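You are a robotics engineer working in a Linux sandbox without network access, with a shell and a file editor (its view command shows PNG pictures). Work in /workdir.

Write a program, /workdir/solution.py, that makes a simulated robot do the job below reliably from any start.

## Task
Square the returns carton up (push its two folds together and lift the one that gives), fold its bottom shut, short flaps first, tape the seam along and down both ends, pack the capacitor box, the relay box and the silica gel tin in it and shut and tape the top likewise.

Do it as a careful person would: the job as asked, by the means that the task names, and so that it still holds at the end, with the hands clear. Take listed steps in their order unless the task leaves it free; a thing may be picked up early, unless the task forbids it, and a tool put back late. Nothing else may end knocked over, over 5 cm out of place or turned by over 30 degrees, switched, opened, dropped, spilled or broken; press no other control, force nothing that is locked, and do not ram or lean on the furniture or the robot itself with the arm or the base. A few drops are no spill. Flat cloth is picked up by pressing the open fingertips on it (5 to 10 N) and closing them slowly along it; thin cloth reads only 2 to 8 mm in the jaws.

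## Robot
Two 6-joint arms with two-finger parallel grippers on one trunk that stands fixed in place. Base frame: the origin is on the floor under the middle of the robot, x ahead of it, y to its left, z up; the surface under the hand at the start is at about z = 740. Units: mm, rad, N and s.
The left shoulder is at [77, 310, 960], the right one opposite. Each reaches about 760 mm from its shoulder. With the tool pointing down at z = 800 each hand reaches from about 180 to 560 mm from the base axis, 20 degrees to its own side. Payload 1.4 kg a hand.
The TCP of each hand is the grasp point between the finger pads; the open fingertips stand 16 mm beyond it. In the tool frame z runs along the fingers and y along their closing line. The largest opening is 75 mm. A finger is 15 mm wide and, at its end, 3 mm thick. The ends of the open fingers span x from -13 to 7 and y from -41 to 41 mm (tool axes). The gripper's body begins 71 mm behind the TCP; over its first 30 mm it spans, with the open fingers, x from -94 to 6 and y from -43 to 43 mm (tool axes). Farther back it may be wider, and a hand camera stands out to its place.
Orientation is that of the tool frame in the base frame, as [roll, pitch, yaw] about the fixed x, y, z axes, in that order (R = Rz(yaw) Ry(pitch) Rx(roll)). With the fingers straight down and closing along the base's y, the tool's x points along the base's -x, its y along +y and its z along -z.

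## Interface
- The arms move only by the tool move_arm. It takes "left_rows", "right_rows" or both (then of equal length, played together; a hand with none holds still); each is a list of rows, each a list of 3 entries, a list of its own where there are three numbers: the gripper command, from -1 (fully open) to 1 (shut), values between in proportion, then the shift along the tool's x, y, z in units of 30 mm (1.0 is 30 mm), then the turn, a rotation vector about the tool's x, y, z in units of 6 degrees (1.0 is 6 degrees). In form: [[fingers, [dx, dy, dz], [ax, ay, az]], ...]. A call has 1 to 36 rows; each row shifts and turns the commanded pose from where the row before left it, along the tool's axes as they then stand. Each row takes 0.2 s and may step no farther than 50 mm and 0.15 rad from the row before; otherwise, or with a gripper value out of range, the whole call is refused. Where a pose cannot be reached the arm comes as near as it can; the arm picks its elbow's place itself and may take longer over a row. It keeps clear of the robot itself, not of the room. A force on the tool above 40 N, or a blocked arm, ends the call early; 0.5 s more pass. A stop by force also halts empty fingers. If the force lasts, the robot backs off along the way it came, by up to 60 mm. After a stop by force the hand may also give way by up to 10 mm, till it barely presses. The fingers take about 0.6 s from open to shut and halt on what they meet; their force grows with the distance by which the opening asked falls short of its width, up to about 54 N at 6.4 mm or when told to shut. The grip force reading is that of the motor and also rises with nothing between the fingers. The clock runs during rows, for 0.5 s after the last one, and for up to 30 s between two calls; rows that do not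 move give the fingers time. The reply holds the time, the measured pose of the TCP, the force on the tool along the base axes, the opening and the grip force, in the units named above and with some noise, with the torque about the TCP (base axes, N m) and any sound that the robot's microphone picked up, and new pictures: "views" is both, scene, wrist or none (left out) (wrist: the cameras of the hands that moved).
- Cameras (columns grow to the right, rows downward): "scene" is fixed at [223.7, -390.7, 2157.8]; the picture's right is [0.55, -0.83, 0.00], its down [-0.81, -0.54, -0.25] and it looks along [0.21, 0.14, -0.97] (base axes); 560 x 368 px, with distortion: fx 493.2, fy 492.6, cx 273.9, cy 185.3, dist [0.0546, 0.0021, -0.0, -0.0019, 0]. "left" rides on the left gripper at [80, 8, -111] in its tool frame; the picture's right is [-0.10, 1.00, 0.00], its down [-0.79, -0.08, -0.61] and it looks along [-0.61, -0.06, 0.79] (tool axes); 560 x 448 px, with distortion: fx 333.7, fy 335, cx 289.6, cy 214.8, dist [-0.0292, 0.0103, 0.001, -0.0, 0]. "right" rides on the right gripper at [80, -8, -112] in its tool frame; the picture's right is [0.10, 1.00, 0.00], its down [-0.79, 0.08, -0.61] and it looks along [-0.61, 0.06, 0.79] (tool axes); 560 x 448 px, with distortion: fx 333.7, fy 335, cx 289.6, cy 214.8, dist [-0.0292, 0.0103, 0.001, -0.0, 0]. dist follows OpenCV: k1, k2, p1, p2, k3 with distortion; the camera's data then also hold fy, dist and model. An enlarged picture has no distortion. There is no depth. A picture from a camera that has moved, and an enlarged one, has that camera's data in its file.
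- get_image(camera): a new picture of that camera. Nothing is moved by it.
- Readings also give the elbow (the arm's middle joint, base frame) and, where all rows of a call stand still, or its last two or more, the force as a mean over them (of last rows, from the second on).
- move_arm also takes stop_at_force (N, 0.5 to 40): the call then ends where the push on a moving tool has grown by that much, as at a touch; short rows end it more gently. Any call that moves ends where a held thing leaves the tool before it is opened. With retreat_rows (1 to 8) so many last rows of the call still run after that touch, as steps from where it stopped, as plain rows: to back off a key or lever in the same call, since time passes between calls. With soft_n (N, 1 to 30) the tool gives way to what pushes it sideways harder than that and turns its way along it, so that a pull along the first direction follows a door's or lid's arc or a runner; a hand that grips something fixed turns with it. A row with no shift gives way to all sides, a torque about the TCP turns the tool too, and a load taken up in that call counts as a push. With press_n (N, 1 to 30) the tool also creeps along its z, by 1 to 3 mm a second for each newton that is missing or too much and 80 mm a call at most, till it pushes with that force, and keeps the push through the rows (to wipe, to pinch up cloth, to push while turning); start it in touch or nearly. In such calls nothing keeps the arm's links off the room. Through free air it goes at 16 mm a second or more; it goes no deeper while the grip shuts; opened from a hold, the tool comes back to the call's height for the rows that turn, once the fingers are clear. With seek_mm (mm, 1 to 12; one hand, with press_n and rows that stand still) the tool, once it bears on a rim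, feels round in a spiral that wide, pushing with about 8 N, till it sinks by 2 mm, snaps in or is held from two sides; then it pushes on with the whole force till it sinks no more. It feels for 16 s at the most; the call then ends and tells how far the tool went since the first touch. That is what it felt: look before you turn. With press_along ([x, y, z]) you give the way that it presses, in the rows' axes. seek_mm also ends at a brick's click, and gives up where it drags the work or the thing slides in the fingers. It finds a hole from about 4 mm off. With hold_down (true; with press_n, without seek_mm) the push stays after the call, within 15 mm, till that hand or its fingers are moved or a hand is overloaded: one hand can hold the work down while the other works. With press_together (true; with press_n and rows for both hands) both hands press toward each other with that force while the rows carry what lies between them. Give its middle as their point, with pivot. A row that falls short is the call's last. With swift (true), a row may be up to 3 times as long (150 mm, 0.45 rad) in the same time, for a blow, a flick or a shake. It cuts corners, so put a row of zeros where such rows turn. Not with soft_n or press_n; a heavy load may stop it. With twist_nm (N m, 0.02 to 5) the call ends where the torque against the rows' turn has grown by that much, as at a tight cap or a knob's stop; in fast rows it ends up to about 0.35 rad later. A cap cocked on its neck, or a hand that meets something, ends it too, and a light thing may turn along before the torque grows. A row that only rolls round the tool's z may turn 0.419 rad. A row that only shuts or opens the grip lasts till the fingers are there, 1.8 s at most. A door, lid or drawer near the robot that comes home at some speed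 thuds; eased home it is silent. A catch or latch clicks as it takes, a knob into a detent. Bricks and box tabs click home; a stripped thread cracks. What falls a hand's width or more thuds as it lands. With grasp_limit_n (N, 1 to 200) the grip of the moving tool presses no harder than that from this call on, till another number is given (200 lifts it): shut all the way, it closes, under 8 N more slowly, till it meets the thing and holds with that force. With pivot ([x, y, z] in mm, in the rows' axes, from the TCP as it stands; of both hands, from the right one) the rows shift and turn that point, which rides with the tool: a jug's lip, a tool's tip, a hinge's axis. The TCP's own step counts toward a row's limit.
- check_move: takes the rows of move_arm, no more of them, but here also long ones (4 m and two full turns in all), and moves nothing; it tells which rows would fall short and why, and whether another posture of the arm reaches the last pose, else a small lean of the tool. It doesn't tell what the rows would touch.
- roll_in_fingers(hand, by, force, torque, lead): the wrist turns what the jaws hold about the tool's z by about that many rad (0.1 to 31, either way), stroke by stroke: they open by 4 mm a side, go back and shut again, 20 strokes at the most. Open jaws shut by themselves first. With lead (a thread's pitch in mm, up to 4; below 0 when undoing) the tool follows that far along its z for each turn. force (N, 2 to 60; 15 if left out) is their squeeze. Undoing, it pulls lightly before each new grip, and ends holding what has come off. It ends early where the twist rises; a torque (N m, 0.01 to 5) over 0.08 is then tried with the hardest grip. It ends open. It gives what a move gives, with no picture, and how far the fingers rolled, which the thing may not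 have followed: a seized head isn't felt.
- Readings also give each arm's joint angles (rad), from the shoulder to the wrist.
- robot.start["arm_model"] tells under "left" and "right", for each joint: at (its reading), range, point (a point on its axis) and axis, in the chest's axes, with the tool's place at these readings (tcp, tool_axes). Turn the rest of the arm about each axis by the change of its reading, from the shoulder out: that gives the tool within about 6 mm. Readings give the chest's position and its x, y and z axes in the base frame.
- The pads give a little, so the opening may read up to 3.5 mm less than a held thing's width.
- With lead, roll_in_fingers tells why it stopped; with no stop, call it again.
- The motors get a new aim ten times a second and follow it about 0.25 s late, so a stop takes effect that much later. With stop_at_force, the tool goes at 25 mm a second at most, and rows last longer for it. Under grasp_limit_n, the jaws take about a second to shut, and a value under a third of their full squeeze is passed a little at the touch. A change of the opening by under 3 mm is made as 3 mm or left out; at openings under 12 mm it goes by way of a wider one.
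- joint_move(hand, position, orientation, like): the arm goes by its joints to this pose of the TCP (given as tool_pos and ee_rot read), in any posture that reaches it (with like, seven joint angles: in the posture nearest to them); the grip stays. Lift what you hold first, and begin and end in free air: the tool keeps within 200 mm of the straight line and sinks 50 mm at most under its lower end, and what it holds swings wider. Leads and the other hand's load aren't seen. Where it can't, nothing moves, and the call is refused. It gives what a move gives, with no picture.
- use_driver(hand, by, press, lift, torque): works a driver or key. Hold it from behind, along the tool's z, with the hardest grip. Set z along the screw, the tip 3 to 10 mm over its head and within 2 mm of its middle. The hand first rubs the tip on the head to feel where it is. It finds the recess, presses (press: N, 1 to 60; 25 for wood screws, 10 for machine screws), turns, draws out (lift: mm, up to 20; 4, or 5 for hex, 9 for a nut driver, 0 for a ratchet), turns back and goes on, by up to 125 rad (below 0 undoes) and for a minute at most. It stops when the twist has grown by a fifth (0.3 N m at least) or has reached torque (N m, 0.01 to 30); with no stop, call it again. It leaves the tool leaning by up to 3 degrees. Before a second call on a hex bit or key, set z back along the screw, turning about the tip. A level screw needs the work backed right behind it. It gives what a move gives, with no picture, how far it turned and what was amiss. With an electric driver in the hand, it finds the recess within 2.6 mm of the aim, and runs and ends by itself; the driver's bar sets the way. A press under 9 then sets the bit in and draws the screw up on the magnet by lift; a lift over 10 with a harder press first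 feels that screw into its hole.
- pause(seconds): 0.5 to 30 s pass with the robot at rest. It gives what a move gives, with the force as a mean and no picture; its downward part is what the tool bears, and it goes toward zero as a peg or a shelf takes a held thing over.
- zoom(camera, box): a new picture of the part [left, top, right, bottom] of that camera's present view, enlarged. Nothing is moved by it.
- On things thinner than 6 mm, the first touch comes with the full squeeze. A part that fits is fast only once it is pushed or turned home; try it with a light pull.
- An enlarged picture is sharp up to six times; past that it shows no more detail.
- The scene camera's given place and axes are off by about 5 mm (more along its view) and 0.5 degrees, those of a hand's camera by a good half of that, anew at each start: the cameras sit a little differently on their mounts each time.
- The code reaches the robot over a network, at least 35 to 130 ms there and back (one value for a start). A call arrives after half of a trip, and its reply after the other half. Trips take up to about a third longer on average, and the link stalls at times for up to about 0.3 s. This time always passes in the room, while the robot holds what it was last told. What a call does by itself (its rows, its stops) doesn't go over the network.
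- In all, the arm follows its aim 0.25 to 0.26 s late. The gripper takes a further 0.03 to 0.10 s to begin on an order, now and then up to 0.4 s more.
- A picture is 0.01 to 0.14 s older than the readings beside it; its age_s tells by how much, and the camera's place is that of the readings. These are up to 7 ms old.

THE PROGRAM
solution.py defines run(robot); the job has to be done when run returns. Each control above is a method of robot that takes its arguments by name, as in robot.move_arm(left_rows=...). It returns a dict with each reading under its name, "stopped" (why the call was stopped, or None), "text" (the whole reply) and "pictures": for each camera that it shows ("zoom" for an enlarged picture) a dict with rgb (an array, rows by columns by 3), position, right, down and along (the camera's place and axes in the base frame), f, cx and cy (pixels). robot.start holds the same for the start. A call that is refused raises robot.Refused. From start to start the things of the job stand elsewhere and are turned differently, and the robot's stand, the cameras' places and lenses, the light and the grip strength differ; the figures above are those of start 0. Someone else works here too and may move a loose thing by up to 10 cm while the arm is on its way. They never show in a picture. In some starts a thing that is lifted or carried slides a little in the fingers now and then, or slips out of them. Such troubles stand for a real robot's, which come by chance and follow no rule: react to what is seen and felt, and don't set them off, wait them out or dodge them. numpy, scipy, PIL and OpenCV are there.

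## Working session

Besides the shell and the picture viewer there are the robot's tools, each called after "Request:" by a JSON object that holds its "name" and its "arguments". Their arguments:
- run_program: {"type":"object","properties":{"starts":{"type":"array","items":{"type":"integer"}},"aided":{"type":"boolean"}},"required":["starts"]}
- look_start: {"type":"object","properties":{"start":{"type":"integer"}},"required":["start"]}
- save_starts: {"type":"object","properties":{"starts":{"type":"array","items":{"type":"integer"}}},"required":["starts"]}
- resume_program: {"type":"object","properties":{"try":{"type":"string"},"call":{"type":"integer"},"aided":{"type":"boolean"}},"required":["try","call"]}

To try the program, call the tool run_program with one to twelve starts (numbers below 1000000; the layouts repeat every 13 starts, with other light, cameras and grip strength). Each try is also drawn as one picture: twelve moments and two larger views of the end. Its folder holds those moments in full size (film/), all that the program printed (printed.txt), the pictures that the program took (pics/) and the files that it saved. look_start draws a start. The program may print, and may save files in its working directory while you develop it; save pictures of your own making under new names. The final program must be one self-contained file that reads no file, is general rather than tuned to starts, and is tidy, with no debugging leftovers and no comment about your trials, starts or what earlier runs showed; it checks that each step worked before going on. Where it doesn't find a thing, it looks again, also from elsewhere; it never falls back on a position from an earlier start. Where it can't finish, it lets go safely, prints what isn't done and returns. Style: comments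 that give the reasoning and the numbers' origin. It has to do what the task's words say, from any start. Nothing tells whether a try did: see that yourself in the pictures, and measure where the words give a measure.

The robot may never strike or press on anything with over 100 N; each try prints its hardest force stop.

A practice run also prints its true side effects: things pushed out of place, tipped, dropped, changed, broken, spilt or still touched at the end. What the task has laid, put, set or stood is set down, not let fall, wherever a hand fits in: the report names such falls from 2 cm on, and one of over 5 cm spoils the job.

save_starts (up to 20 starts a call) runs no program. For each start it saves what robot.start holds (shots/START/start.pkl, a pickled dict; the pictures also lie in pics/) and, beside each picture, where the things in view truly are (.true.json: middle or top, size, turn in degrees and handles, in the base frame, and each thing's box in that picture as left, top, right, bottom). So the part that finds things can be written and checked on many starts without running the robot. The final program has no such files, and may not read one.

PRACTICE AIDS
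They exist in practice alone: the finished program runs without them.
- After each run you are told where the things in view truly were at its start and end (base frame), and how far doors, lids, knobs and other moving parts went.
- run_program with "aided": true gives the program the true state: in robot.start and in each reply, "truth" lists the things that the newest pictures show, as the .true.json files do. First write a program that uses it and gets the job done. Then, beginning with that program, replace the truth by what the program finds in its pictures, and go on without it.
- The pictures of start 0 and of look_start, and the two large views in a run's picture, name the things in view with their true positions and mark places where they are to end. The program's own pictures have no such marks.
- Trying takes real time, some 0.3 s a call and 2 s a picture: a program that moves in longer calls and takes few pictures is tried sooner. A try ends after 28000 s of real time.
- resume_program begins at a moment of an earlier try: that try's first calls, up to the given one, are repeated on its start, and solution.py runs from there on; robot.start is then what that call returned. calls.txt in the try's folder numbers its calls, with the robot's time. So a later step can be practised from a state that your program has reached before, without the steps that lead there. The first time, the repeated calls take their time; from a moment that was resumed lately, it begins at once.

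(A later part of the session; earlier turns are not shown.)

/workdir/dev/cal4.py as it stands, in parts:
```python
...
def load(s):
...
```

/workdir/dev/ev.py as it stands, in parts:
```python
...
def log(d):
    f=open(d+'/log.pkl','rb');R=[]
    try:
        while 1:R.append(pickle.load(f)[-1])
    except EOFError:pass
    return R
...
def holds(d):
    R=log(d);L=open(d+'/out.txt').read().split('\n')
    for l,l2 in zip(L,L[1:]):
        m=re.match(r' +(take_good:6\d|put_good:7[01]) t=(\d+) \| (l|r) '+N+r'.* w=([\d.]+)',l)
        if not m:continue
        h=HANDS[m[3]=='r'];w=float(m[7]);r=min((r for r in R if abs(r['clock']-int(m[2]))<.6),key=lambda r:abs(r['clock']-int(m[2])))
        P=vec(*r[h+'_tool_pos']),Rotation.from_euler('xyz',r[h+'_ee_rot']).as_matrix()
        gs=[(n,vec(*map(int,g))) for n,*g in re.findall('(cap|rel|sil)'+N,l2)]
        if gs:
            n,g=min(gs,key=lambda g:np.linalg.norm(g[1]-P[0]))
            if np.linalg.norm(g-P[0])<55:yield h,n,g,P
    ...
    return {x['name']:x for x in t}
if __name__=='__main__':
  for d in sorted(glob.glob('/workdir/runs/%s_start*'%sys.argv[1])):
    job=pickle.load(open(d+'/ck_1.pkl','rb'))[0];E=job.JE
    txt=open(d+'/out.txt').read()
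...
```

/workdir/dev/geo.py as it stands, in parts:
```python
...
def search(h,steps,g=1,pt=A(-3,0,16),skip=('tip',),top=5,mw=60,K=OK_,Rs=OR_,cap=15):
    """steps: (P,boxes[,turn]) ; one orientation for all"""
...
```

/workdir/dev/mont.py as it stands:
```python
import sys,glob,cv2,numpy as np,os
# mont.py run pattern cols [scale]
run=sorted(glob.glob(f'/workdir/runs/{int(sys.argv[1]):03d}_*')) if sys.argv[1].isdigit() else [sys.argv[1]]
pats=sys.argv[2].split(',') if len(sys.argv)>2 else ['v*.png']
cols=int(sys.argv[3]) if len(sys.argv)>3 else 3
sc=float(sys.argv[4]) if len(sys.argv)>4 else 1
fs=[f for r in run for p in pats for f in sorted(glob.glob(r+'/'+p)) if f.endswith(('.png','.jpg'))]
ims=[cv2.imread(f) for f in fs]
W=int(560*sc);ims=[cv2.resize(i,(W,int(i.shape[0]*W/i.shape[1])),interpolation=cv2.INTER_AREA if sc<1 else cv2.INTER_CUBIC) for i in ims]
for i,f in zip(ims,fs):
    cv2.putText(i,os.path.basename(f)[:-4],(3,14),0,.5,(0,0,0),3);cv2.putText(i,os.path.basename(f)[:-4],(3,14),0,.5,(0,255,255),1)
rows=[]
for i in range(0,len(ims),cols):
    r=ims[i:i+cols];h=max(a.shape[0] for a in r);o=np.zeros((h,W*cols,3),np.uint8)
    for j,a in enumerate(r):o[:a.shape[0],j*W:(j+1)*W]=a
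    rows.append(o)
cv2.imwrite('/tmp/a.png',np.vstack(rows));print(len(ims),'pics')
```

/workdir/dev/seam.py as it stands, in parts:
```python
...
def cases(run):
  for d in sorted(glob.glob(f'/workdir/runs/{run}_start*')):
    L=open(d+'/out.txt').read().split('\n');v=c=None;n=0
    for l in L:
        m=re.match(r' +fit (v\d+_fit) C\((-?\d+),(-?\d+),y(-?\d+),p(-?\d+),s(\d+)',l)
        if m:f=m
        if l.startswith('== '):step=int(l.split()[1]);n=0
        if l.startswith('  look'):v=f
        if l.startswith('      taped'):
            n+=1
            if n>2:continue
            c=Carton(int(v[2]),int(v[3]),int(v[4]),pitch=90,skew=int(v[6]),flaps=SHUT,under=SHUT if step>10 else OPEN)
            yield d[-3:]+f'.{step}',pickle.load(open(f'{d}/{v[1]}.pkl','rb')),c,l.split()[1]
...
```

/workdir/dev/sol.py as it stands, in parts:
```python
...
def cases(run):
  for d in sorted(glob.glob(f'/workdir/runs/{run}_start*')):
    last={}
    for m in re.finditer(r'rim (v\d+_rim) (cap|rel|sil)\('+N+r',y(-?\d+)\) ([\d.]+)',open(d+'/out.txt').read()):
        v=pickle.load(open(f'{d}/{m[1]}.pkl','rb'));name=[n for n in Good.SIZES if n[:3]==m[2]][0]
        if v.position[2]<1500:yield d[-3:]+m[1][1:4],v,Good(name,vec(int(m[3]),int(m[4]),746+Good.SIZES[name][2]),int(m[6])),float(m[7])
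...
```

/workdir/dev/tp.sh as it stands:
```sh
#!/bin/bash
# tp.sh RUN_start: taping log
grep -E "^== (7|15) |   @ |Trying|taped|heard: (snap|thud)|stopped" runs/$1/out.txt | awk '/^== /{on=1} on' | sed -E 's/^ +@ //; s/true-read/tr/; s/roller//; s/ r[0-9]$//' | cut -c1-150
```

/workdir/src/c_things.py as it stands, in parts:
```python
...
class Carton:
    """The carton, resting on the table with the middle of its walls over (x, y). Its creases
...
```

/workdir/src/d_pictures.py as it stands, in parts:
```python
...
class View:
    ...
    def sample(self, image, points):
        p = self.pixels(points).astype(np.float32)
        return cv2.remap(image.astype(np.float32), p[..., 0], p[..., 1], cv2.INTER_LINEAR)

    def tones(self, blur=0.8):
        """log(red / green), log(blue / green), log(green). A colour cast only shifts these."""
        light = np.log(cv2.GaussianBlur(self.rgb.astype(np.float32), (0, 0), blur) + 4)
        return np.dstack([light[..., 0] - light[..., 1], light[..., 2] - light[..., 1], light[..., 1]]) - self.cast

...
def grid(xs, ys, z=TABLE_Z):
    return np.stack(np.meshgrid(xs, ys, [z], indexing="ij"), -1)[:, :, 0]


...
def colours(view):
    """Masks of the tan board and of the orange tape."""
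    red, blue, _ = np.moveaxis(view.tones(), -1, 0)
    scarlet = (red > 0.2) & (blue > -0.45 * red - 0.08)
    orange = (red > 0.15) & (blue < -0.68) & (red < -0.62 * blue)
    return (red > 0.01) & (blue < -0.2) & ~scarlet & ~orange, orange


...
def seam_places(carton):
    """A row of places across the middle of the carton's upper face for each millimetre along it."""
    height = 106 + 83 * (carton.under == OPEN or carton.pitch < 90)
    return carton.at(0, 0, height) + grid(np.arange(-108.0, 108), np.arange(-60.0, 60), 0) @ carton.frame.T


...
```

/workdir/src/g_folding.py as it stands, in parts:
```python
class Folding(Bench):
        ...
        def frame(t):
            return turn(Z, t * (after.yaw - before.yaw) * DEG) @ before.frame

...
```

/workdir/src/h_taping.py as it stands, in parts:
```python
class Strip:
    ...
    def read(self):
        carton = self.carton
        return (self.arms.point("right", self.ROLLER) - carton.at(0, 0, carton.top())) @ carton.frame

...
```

```bash
cd /workdir; for s in 100 101 102 117 118 119 120 121 122 123 124 125; do dev/tp.sh 101_start$s | awk -v s=$s '/^== /{printf "\n%s %s:", s,$2} /^\[146/{match($0,/ e \[[^]]*\]/); printf "%s v:", substr($0,RSTART,RLENGTH)} /^\[(136,-44|112,12,2|46|-25|-72|-112|-122|-136,-34)/{match($0,/rip [0-9]+ \[[^]]*\]/); split(substr($0,RSTART,RLENGTH),a," "); printf " %s",a[4]}' | cut -c1-110; done; python3 dev/mont.py runs '101_start120/v030_tip.jpg,101_start122/v0[23]*_tip.jpg' 4 0.8
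```

```text
100 7: e [0,3,0] v: 2 -2 1 2 1 0 -5 -5 3

101 7: e [0,0,0] v: -2 -15 -2 -8 -6 -9 -16 -15 -6
101 15: e [0,0,0] v: -2 -11 0 -4 -4 -11 -15 -12 -9

102 7: e [0,0,0] v: 0 -7 -4 -6 -6 -9 -13 -13 -5

117 7: e [0,0,0] v: 5 -5 5 -1 1 -2 -4 -5 2 e [0,0,0] v: 6 -3 4 -2 -2 -5 -6 -5 1 e [0,0,0] v: 5 -4 1 -1 -1 -3 -

118 7: e [0,0,0] v: 13 6 9 6 5 -1 -7 -6 1

119 7: e [0,0,0] v: 6 3 2 7 8 7 2 4 12
119 15: e [0,0,0] v: 4 -5 4 2 8 8 4 6 12

120 7: e [0,0,0] v: -2 -7 -4 -6 -9 -12 -20 -18 -7
120 15: e [0,0,0] v: 0 -8 -5 -8 -6 -11 -17 -15 -8

121 7: e [0,0,0] v: 5 1 -1 6 4 -1 -5 3 2 e [0,0,0] v: 5 1 4 5 7 3 -4 -2 4 e [0,0,0] v: 7 5 4 3 6 4 -3 -3 4 e [

122 7: e [0,0,0] v: 3 4 3 -1 4 1 -3 -1 2
122 15: e [0,0,0] v: 1 -7 -6 -2 -2 -5 -8 -6 -3

123 7: e [0,0,0] v: 20 9 0 4 3 6 2 -1 1 8
123 15: e [0,0,0] v: 7 -5 8 5 7 3 0 3 6

124 7: e [0,0,0] v: 4 -11 2 1 2 -3 -6 0 5
124 15: e [0,0,0] v: 5 -7 6 1 3 -1 -4 -1 0

125 7: e [0,0,0] v: 3 -8 3 2 2 -1 -4 -1 6
125 15: e [0,0,0] v: 7 -6 5 5 4 0 -1 1 6
4 pics
```

View /tmp/a.png

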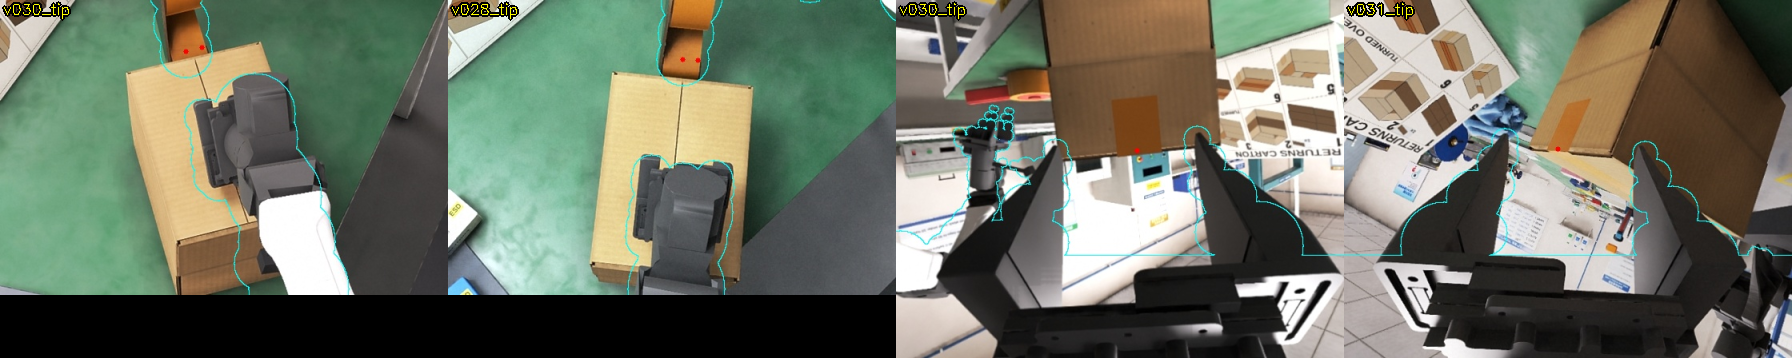

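```bash
cd /workdir; export OMP_NUM_THREADS=1; cat > dev/band.py <<'E'
from ev import *
def cases(run):
  for d in sorted(glob.glob(f'/workdir/runs/{run}_start*')):
    L=open(d+'/out.txt').read().split('\n');R=log(d);E=pickle.load(open(d+'/ck_1.pkl','rb'))[0].JE;n=0
    for i,l in enumerate(L):
        if l.startswith('== '):step=int(l.split()[1]);n=0
        if l.startswith('     @ [172,-68'):
            n+=1
            if n>1:continue
            true=float(re.search(r'rip \d+ .*?\[(-?\d+) (-?\d+)',l)[2])
            m=re.match(r' +fit (v(\d+)_fit) C\((-?\d+),(-?\d+),y(-?\d+),p(-?\d+),s(\d+)',L[i+1])
            c=Carton(int(m[3]),int(m[4]),int(m[5]),pitch=90,skew=int(m[7]),flaps=SHUT,under=SHUT if step>10 else OPEN)
            yield d[-3:]+f'.{step}',pickle.load(open(f'{d}/{m[1]}.pkl','rb')),c,true
if __name__=='__main__':
  ims=[]
  for tag,v,c,true in cases(sys.argv[1]):
    P=c.at(170,0,c.top()-64)+grid(np.arange(-30.,40,.7),np.arange(-65.,66,.7),0)@c.frame.T
    im=np.ascontiguousarray(np.uint8(v.sample(v.rgb[:,:,::-1],P)));m=v.sample(colours(v)[1],P)>.5;im2=im.copy();im2[m]=(255,0,255)
    for e in(-24,24):im[:,int((true+e+65)/.7)]=(255,255,0)
    cv2.putText(im,tag,(2,12),0,.4,(255,255,255),1);ims.append(np.vstack([im,im2]))
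  ims+=[0*ims[0]]*(-len(ims)%7);cv2.imwrite('/tmp/a.png',np.vstack([np.hstack(ims[i:i+7]) for i in range(0,len(ims),7)]))
E
python3 dev/band.py 101
```

```text
(no output)
```

View /tmp/a.png

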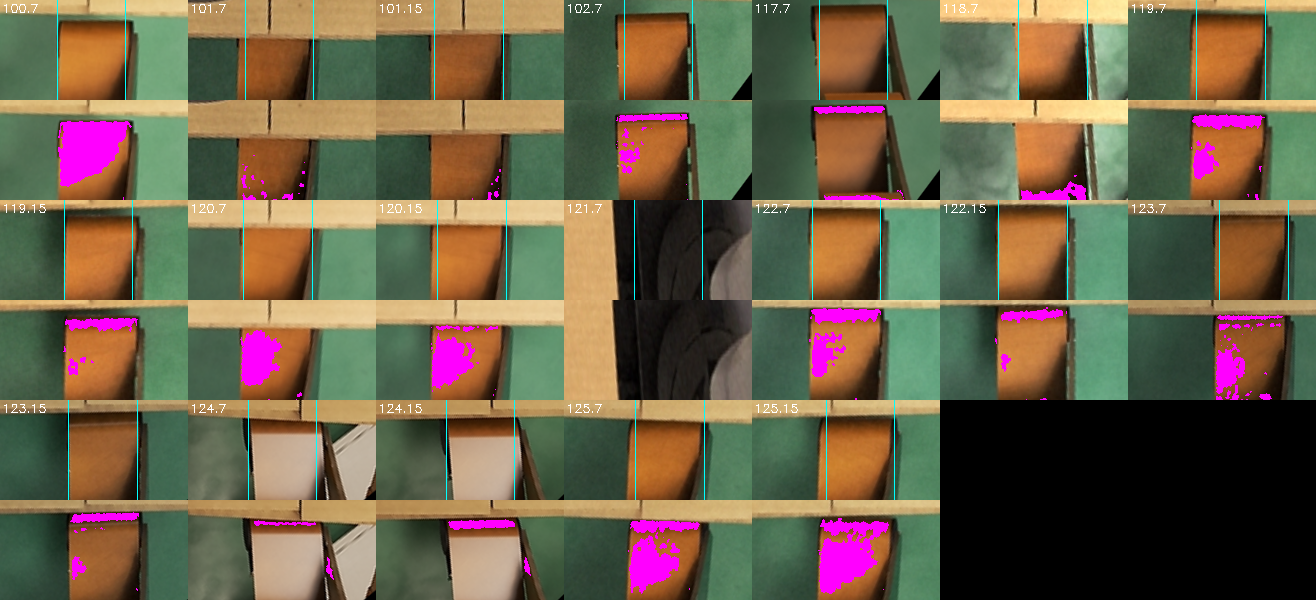

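```bash
cd /workdir; export OMP_NUM_THREADS=1; grep -A2 -m1 "@ \[172,-68" runs/101_start121/out.txt | cut -c1-140; python3 - <<'E'
import sys;sys.path.insert(0,'dev')
from band import *
o=[]
for tag,v,c,true in cases('101'):
    P=c.at(170,0,c.top()-64)+grid(np.arange(0.,14),np.arange(-85.,86),0)@c.frame.T
    red=np.clip(v.sample(v.tones()[...,0],P).mean(0)/0.12,-1,1)
    k=np.r_[-np.ones(20),np.ones(40)]/60;b=np.correlate(red,k,'valid');o.append((tag,b.argmax()+20-85+24-true,round(b.max(),2)))
print(*[f'{a}:{b:.0f}/{c}' for a,b,c in o])
import seam
for run in('101',):
  for tag,v,c,res in seam.cases(run):
    P=c.at(0,0,106+83*(c.under==OPEN))+grid(np.arange(-130.,130),np.arange(-14.,15),0)@c.frame.T;l=cv2.blur(v.sample(v.tones(.6)[...,2],P),(1,5))
    d=(np.minimum(l[:,:-10],l[:,10:])-l[:,5:-5]).max(1);print(tag,np.round(d[:24:4],2),round(d[24:-24].max(),2),np.round(d[-24::4],2))
E
```

```text
     @ [172,-68,-8] sh [8,-1,-6] F [0,0,0] t [0,0,0] e [0,0,0] rip 0 roller[164 8 -66] true-read[4 0 -3] sw-8 tilt-1 skew1 C[4 -3] y-1 r0
   fit v050_fit C(416,-209,y40,p90,s86) 0.011
     @ [146,-68,-8] sh [-2,1,0] F [1,0,0] t [8,-1,-6] e [0,0,0] rip 0 roller[147 3 -71] true-read[3 -1 -3] sw-9 tilt-1 skew2 C[3 -2] y-1 r0
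100.7:0/1.0 101.7:-5/0.99 101.15:-3/0.99 102.7:-5/1.0 117.7:-3/0.99 118.7:-3/0.98 119.7:-4/0.98 119.15:-1/1.0 120.7:-3/0.99 120.15:-5/0.99 121.7:-49/0.33 122.7:-2/0.99 122.15:-2/0.99 123.7:-4/1.0 123.15:-1/1.0 124.7:1/0.95 124.15:0/0.97 125.7:-6/1.0 125.15:-6/1.0
100.7 [0. 0. 0. 0. 0. 0.] 0.01 [0.  0.  0.  0.  0.1 0. ]
101.7 [0. 0. 0. 0. 0. 0.] 0.04 [0. 0. 0. 0. 0. 0.]
101.15 [0.1 0.1 0.  0.  0.  0. ] 0.03 [0.  0.  0.  0.  0.1 0. ]
102.7 [ 0.  0. -0.  0.  0.  0.] 0.03 [0. 0. 0. 0. 0. 0.]
117.7 [0.1 0.1 0.  0.  0.  0. ] 0.02 [0. 0. 0. 0. 0. 0.]
117.7 [0.1 0.1 0.  0.  0.  0. ] 0.02 [0. 0. 0. 0. 0. 0.]
118.7 [0. 0. 0. 0. 0. 0.] 0.02 [0. 0. 0. 0. 0. 0.]
119.7 [ 0.1 -0.   0.   0.   0.   0. ] 0.03 [0. 0. 0. 0. 0. 0.]
119.15 [ 0. -0.  0.  0.  0.  0.] 0.02 [0. 0. 0. 0. 0. 0.]
120.7 [0.  0.  0.  0.1 0.3 0.4] 0.41 [0. 0. 0. 0. 0. 0.]
120.15 [0. 0. 0. 0. 0. 0.] 0.01 [0. 0. 0. 0. 0. 0.]
121.7 [0. 0. 0. 0. 0. 0.] 0.02 [0. 0. 0. 0. 0. 0.]
121.7 [0.1 0.  0.  0.  0.  0. ] 0.03 [ 0.   0.   0.   0.   0.1 -0. ]
122.7 [0. 0. 0. 0. 0. 0.] 0.02 [0.  0.  0.  0.  0.1 0. ]
122.15 [0. 0. 0. 0. 0. 0.] 0.02 [0. 0. 0. 0. 0. 0.]
123.7 [0.  0.  0.1 0.  0.  0. ] 0.03 [0. 0. 0. 0. 0. 0.]
123.15 [0. 0. 0. 0. 0. 0.] 0.02 [0. 0. 0. 0. 0. 0.]
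124.7 [0. 0. 0. 0. 0. 0.] 0.01 [0.  0.  0.  0.  0.2 0.1]
124.15 [0.  0.  0.1 0.  0.  0. ] 0.01 [ 0.  -0.   0.   0.   0.1 -0. ]
125.7 [ 0. -0.  0.  0.  0.  0.] 0.03 [0.  0.  0.  0.  0.1 0.1]
125.15 [0. 0. 0. 0. 0. 0.] 0.03 [0.  0.  0.  0.  0.1 0. ]
```

```bash
cd /workdir; export OMP_NUM_THREADS=1; cat > dev/face.py <<'E'
from ev import *
import seam
def feat(v,c):
    tones=cv2.blur(v.sample(v.tones(),seam_places(c.but(pitch=-90,flaps=OPEN,under=SHUT))),(1,15))
    st=np.linalg.norm(tones[:,6:]-tones[:,:-6],axis=-1).mean(0);e=np.minimum(st[:-48],st[48:]).max()
    lo,hi=np.percentile(tones[:,np.r_[:20,-20:0],2],(8,92));return f'{e:.2f}/{lo:.2f}/{hi-lo:.2f}'
o={}
for tag,v,c,res in seam.cases('101'):
    if c.under==OPEN:o.setdefault('tape',[]).append(feat(v,c))
for d in sorted(glob.glob('/workdir/runs/0[789]*_start*')+glob.glob('/workdir/runs/101_start*')):
    if not os.path.exists(d+'/out.txt'):continue
    L=open(d+'/out.txt').read().split('\n');step=0
    for i,l in enumerate(L):
        m=re.match(r' +fit (v\d+_fit) C\((-?\d+),(-?\d+),y(-?\d+),p(-?\d+),s(\d+)',l)
        if m:f=m
        if l.startswith('== '):step=int(l.split()[1])
        if step==8 and l.startswith('  look') and i+2<len(L):
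            t=re.search(r'\[ *-?\d+ +-?\d+ +(\d+)\] y-?\d+ t(\d+)',re.sub(r'(cap|rel|sil)\[.*?\]y','',L[i+1]))
            if not t:continue
            try:v=pickle.load(open(f'{d}/{f[1]}.pkl','rb'))
            except Exception:continue
            k='tape' if int(t[1])>865 and int(t[2])>60 else 'up' if int(t[2])>60 else 'side'
            o.setdefault(k,[]).append(feat(v,Carton(int(f[2]),int(f[3]),int(f[4]),pitch=int(f[5]),skew=int(f[6]),under=SHUT)))
for k,x in o.items():print(k,len(x),*sorted(set(x))[:14],'...',*sorted(set(x))[-6:])
E
python3 dev/face.py; grep -h "face" runs/101_start*/out.txt | tr '\n' ' ' | sed 's/ \+/ /g'
```

```text
tape 44 0.12/-0.04/0.05 0.12/-0.04/0.06 0.16/-0.02/0.06 0.18/0.01/0.05 0.18/0.03/0.04 0.28/-0.00/0.05 0.28/0.01/0.04 0.32/0.04/0.05 0.33/-0.01/0.04 0.35/-0.01/0.05 0.35/0.04/0.04 0.35/0.06/0.04 0.38/0.03/0.05 0.41/0.01/0.04 ... 0.61/-0.03/0.04 0.61/-0.03/0.05 0.62/0.02/0.04 0.63/-0.02/0.03 0.64/0.00/0.05 0.66/-0.00/0.04
up 14 0.08/-2.24/1.96 0.08/-2.37/2.18 0.08/-2.38/2.09 0.09/-2.45/2.23 0.10/-1.75/1.55 0.10/-2.36/2.05 0.11/-2.10/1.69 0.11/-2.14/1.90 0.13/-1.62/1.38 0.13/-1.75/1.57 0.13/-2.05/1.64 0.14/-2.28/2.04 0.15/-2.08/1.64 0.16/-1.49/1.19 ... 0.13/-1.62/1.38 0.13/-1.75/1.57 0.13/-2.05/1.64 0.14/-2.28/2.04 0.15/-2.08/1.64 0.16/-1.49/1.19
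 face -1.88 -0.21 face -1.96 -0.43 face -1.92 -0.18 face -2.01 -0.2 face -1.91 -0.26 face -1.9 -0.3 face -1.93 -0.19 face -1.91 -0.32 face -1.77 -0.34 face -1.4 -0.15 
```

```bash
cd /workdir; wc -l src/*.py; cat src/h_taping.py
```

```text
   199 src/a_geometry.py
   235 src/b_motion.py
   204 src/c_things.py
   408 src/d_pictures.py
   169 src/e_eyes.py
   246 src/f_job.py
   436 src/g_folding.py
   289 src/h_taping.py
   137 src/i_packing.py
    84 src/j_job.py
  2407 total


class Strip:
    """Lays one strip of tape, with the gun in the right hand. Stations are (u, height, swing): the place of
    the roller's axis from the middle of the carton's top, and how far the handle leans to the left.
    The roller's radius is 12 mm."""
    ROLLER = TAPING.in_tool(Gun.ROLLER)
    WEIGHTS = (TAPING.in_tool(vec(15, -8, 0)), 4), (vec(-44, 0, -70), 4)  # the gun and the hand
    # Tape sticks within some 13 mm of the seam and from 4 N on. Where it does not, these are tried: (aside, harder).
    SEARCH = (-10, 0.6), (10, 0.6), (-20, 1.0), (20, 1.0), (0, 1.6)

    def __init__(self, job, carton):
        self.job, self.arms, self.carton = job, job.arms, carton
        self.error = vec(0, 0, 0)  # where the roller is read to be, less where it is on the carton
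        self.trim = self.free = vec(0, 0, 0)  # what the command needs beyond that; what it needs in free air
        self.begun = False

    def pose(self, u, height, swing, force=0 * X):
        carton = self.carton
        R = carton.frame @ turn(Y, -swing * DEG) @ np.c_[-Z, X, -Y] @ TAPING.axes
        where = carton.at(*(vec(u, 0, carton.top() + height) + self.error + self.trim))
        return place("right", R, self.ROLLER, where, carton.frame @ force, self.WEIGHTS)

    def read(self):
        carton = self.carton
        return (self.arms.point("right", self.ROLLER) - carton.at(0, 0, carton.top())) @ carton.frame

    def go(self, *stations, step=8):
        """Gives by how much the roller falls short of the last station."""
        self.arms.move(*[{"right": self.pose(*station)} for station in stations], step=step, settle=2)
        self.job.mind_gun()
        u, height = stations[-1][:2]
        return vec(u, 0, height) + self.error - self.read()

    def lift(self, *stations, step=8):
        """Goes on through free air."""
        self.trim = vec(self.free[0], self.trim[1], self.free[2])
        self.go(*stations, step=step)

    def press(self, normal, newtons, station, pull=1.2):
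        """Goes to a station on a face, against the tape's pull. The soft wrist trails and strays, which is made
        up for as it goes. Returns False if the roller has dropped off the face."""
        short = self.go((*station, -newtons * normal + pull * np.cross(normal, Y)))
        depth = short @ normal
        if depth > 10 and pull > 0 and not MOCK:
            return False
        self.job.expect(MOCK or np.abs(short).max() < 40, "the roller has lost its way on the carton")
        self.trim = np.clip(self.trim + vec(0.5, 0.8, 0.5) * (short - depth * normal), -25, 25)
        self.error -= 0.7 * depth * normal * (not MOCK)
        return True

    def roll(self, normal, newtons, stations):
        """Rolls along a face. While the tape sticks, it is heard to rip off the roll every 20 mm; where it falls
        silent, the roller goes back and tries anew. Gives where the face ended under it, if it did."""
        sounds, search, aside, harder = self.arms.sounds, list(self.SEARCH), 0, 0
        heard, lost, i, mark = 0, 0, 1, self.read()
        while i < len(stations):
            rips, before = sounds.count("rip"), self.read()
            if not self.press(normal, newtons + harder, stations[i]):
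                return before
            if sounds.count("rip") > rips or MOCK:
                if i >= lost:
                    search, aside = list(self.SEARCH), 0
                heard, mark = i, self.read()
            elif np.linalg.norm(self.read() - mark) > 27 and search:
                by, harder = search.pop(0)
                lost, i = max(lost, i), max(heard - 1, 0)
                u, height, swing = stations[i]
                here = self.read() - self.error + 14 * normal
                self.lift((here[0], here[2], swing))
                self.error[1] += by - aside
                aside = by
                self.go((u + 14 * normal[0], height + 14 * normal[2], swing))
                self.touch_down(normal, newtons + harder, stations[i])
                mark = self.read()
            i += 1

    def touch_down(self, normal, newtons, station):
        self.begun = True
        for share in (0.7, 1):
            self.press(normal, share * newtons, station, pull=0)

    def first_part(self, boxes):
        """Up the right end and along the seam to near its middle."""
        self.arms.travel({"right": self.pose(172, -66, -8)}, boxes)
        self.trim = self.free = self.go((172, -68, -8))
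        self.carton, aside = self.job.eyes.off_seam(self.carton, self.arms.point("right", self.ROLLER))
        self.error[1] = self.read()[1] - aside
        self.job.expect(abs(self.error[1]) < 32, "the tape gun has turned in the fingers")
        self.go((146, -68, -8))
        # Much more than 5 N would push the carton from under the left hand.
        self.touch_down(X, 4.8, (136, -68, -8))
        self.roll(X, 4.8, [(136, height, -8) for height in range(-68, -7, 12)])
        self.lift((134, 10, -6, -2.5 * X), (126, 22, -3, -1.5 * X), (112, 23, 0, -1.2 * X))
        self.touch_down(Z, 5, (112, 12, 2))
        self.job.expect(self.roll(Z, 5, [(112, 12, 2)] + [(u, 12, 8) for u in (90, 68, 46, 25)]) is None, "the roller has left the carton")
        self.press(Z, 6, (25, 12, 8), pull=-0.5)

    def second_part(self):
        """On along the seam and down the left end."""
        way = [(u, 12, np.interp(u, (-112, 0), (52, 12))) for u in (25, 0, -25, -50, -72, -94, *range(-112, -190, -10))]
        # The roller drops off the far edge when its axis is 4 to 14 mm beyond, which tells where that edge is.
        edge = vec(-129, 0, 0) if MOCK else self.roll(Z, 5, way)
        self.job.expect(edge is not None and abs(edge[0] + 129) < 50, "the roller has left the carton")
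        self.error[0] = edge[0] + 129
        self.lift((-150, -6, 52, -1.2 * Z), (-142, -8, 52, -1.2 * Z))
        self.touch_down(-X, 4.6, (-136, -9, 52))
        self.roll(-X, 4.8, [(-136, height, 52) for height in (-9, -22, -34, -46, -58, -67)])

    def break_off(self):
        """Drawn away by some 10 cm, the tape snaps."""
        u, _, height = self.read() - self.error
        if u > 0:
            self.lift((u + 25, height + 20, 0), (u + 45, 45, 5), (250, 45, 12), step=12)
        else:
            self.lift((u - 34, height + 10 + 30 * (u > -125), 45), (-215, max(height, 0) + 10, 32), (-205, 55, 22), step=12)
        return u


class Taping(Bench):
    """Handles the tape gun."""

    def take_gun(self, grasp, newtons=200):
        arms = self.arms
        arms.travel({"right": self.gun.pose(grasp, 70)}, self.boxes(), {"right": -0.6})
        view = self.eyes.from_hand("right")
        # The camera looks along the gun at a slant, so that its height has to be fitted too.
        gun, misfit = fit_outline(view, red_mask(view), self.gun, dict(x=4, y=4, yaw=2, up=3))
        self.expect(misfit < 0.45 and gun.near(self.gun, 45, 20), "the tape gun is not where it was")
        self.gun = gun = gun.moved(up=np.clip(gun.centre[2] - TABLE_Z - 31, -2, 8))
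        self.gun_home = self.gun_home or gun
        arms.move({"right": gun.pose(grasp, 50)}, step=15)
        self.expect(arms.move({"right": gun.pose(grasp, 10)}, step=5, stop_at_force=14) or MOCK, "a finger came down on the tape gun")
        arms.move({"right": gun.pose(grasp)}, step=5)
        arms.fingers({"right": 1}, 4 if newtons > 20 else 7, grasp_limit_n=newtons)
        self.mind_gun()

    def lift_gun(self, grasp):
        self.take_gun(grasp)
        self.held["right"], self.arms.load["right"] = (self.gun, grasp), grasp.balls()
        self.arms.move({"right": self.gun.pose(grasp, 28)}, step=8)
        self.mind_gun()

    def mind_gun(self):
        self.expect(17 < self.arms.width("right") < 27, "the tape gun is not in the hand")  # its handle is 21 mm thick

    def put_gun(self, gun, grasp):
        arms = self.arms
        arms.move({"right": gun.pose(grasp, -3)}, step=5)
        arms.fingers({"right": -0.6})
        self.held.pop("right", None)
        arms.load["right"], self.gun = NOTHING, gun
        arms.move({"right": gun.pose(grasp, 70)})

    def flip_gun(self):
        """Pinched lightly by its handle, the gun pivots between the pads. It is raised until it hangs head down,
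        and laid down the other way. The hand turns with it, which takes it past the upright."""
        def poses(gun, facing, stations):
            return [{"right": (gun.at(vec(ahead - 100, -17, up - 2)), gun.axes @ Grasp(tilt, facing).axes)} for ahead, up, tilt in stations]

        self.take_gun(Grasp(-28, 1, along=-100), 11)
        self.arms.move(*poses(self.gun, 1, ((35, 130, -30), (150, 262, -32))), step=14)
        self.mind_gun()
        # The head, 250 mm from the pads, stays where it meets the table.
        arc = [(250 - 250 * np.cos(angle * DEG), 250 * np.sin(angle * DEG), 0.6 * angle + 10) for angle in range(75, -1, -15)]
        self.arms.move(*poses(FLIP_TO, -1, [(250, 268, 66), *arc]), step=12)
        self.put_gun(FLIP_TO, Grasp(10, -1, along=-100))

    def drag_gun(self):
        """Where the handle is out of reach, the fingertips press on the roll and draw the gun nearer."""
        arms, hub = self.arms, self.gun.at(Gun.HUB)
        way = GUN_READY.at(Gun.HUB) - hub
        way *= min(1, 170 / np.linalg.norm(way))
        bearing = np.arctan2(*(hub - shoulder("right"))[1::-1]) / DEG
        options = list(itertools.product((0, 20, 38), range(20, 81, 10), (90, -90, 45, -45, 0)))

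        def poses(option, up=0.0):
            inward, lean, roll = option
            return [tip("right", down(bearing, lean, 0, roll), hub + inward * unit(way) + share * way + (height + up) * Z, -force * Z)
                    for share, height, force in ((0, 35, 0), (0, 0, 0), (0, 0, 10), (1, 0, 10), (1, 0, -5), (1, 40, -5))]

        option = arms.easiest("right", options, lambda option: poses(option)[:2], self.boxes(), 1, 3)
        arms.travel({"right": poses(option)[0]}, self.boxes(), {"right": 1})
        up = arms.land("right", hub[2], 60) - hub[2]
        print("   grip", option, up)
        if up > -20:
            arms.move(*[{"right": pose} for pose in poses(option, up)[2:]], step=10)

    def carry_gun(self, goal):
        """Moves the gun to a goal, lying on its side and just clear of the table. Where one grasp does not reach
        all the way, the gun is set down and taken anew. After a fall it may have to be drawn nearer or turned over."""
        options = vec(*itertools.product(range(-45, 46, 15), (-1, 1), range(-20, 21, 10)))
        for _ in range(9):
            gun = self.gun
            if gun.near(goal, 25, 10):
                return
            if gun.near(FLIP_FROM, 25, 10):
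                self.flip_gun()
                self.find_gun()
                continue
            # Where the plate is up, it covers the root of the handle.
            grasps = [Grasp(*option, -62 if gun.side > 0 else -88) for option in options]
            way, boxes = gun.way_to(goal if gun.side > 0 else FLIP_FROM), self.table.tall + self.carton.boxes()
            gaps = [box_gaps((place.at(Gun.BALLS[:, :3]), Gun.BALLS[:, 3]), boxes).min() for place in way]
            rooms = [self.arms.room("right", *stack(place.pose(grasp, up) for grasp in grasps), boxes + place.boxes()[:2], -0.6)
                     .clip(max=gap - min(gaps[0], 0) + 12) for place, gap in zip(way, gaps) for up in (0, 70)]
            rooms = np.minimum.accumulate(rooms)[1::2].clip(max=12)
            # The hand's camera sees the gun best when the fingers lean toward its head.
            worth = (rooms > 0) * (np.arange(len(way))[:, None] + 1) * 10 + rooms - np.abs(options - vec(25, -1, 0)) @ vec(0.05, 1, 0.2)
            last, best = np.unravel_index(worth.argmax(), worth.shape)
            print("   grip", options[best], last, rooms[last, best])
            if last and rooms[last, best] > 0:
                self.lift_gun(grasps[best])
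                self.arms.move(*[{"right": place.pose(grasps[best], 28)} for place in self.gun.way_to(way[last])], step=15)
                self.mind_gun()
                self.put_gun(way[last], grasps[best])
            else:
                self.drag_gun()
                self.find_gun()
        raise Trouble("the tape gun cannot be brought to its place")

    def return_gun(self):
        self.carry_gun(self.gun_home)
        self.find_gun()
        self.expect(self.gun.near(self.gun_home, 32, 15), "the tape gun is not back in its place")

    def taped(self):
        """Whether tape covers the seam and runs down both ends. A full tail is 60 mm long;
        those of the top run into those of the bottom."""
        seam = seam_taped(self.look(), self.carton)
        tails = [self.eyes.tail(hand, self.carton, self.boxes()) for hand in HANDS]
        print("      taped", seam, tails)
        return MOCK or seam and min(tails) > (88 if self.carton.under == SHUT else 44)

    def hold_down(self, place, orientations, grip, stations):
        """The left hand presses on the carton's top, through stations (height, force). It gives the poses
        that take it off again. The soft wrist gives way at a slant, so the command has to move along that
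        slant while the force grows or wanes; else the fingertips would take the carton along."""
        arms, carton = self.arms, self.carton

        def poses(R, top=carton.at(*place, carton.top()), stations=stations):
            return [tip("left", R, top + height * Z, -force * Z) for height, force in stations]

        R = arms.easiest("left", orientations, poses, [], grip, 5)
        return poses(R), lambda: poses(R, arms.point("left"), ((0, -6), (45, -6)))

    def tape(self):
        """The left hand presses the long flaps shut, astride the seam, while the right one tapes. Once the
        tape holds them, it leaves the seam to the roller and holds the carton down beside it."""
        arms, shut = self.arms, self.carton.flaps == SHUT
        if shut and self.taped():
            return
        self.bring(TAPE_SPOTS)
        self.carry_gun(GUN_READY)
        carton = self.carton
        stations = ((75, -9), (4, -9), (4, 20)) if shut else ((85, 0), (45, 0), (20, 6), (5, 16), (2, 20))
        astride, leave = self.hold_down((-35, 0), [down(carton.yaw - 90, lean) for lean in (44, 50, 56, 62)], -1, stations)
        arms.travel({"left": astride[0]}, self.boxes(), {"left": -0.25 if shut else -1})
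        self.expect(self.still_there(), "the carton has been moved")
        arms.move(*[{"left": pose} for pose in astride[1:-1]], step=6)
        arms.grip["left"] = -0.25  # nearer to the seam, the fingertips have more leverage
        arms.move({"left": astride[-1]}, step=3, settle=2)
        height = arms.point("left")[2] - TABLE_Z - carton.top()
        self.expect(MOCK or -12 < height < 17 and self.still_there(20), "the flaps do not go flat")
        self.lift_gun(TAPING)
        strip, boxes = Strip(self, carton.but(flaps=SHUT)), self.others() + carton.but(flaps=SHUT).boxes()
        rips = arms.sounds.count("rip")
        try:
            strip.first_part(boxes)
            self.expect(MOCK or arms.sounds.count("rip") > rips + 3, "the tape does not stick")
            self.carton = strip.carton
            orientations = [down(carton.yaw - 90, lean, -30) for lean in (38, 45, 52, 59)]
            beside, leave_beside = self.hold_down((-75, 66), orientations, 1, ((45, -9), (2, -9), (2, 17)))
            arms.move(*[{"left": pose} for pose in leave()], step=8)
            arms.fingers({"left": 1})
            leave = leave_beside
            arms.move(*[{"left": pose} for pose in beside], step=8, settle=2)
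            strip.second_part()
        finally:
            # While the tape still joins the gun to the carton, the left hand must not let go.
            at_left = strip.begun and arms.width("right") > 17 and strip.break_off() <= 0
            arms.move(*[{"left": pose} for pose in leave()], step=8)
            if at_left:
                self.eyes.make_way(carton.outline(), boxes, ["left"])
                strip.go((-120, 75, 22), (40, 70, 12), (190, 45, 12), step=25)
        arms.travel({"right": self.gun.pose(TAPING, 28)}, boxes)
        self.mind_gun()
        self.put_gun(self.gun, TAPING)
        self.expect(self.taped(), "the tape does not cover the seam and both ends")
```

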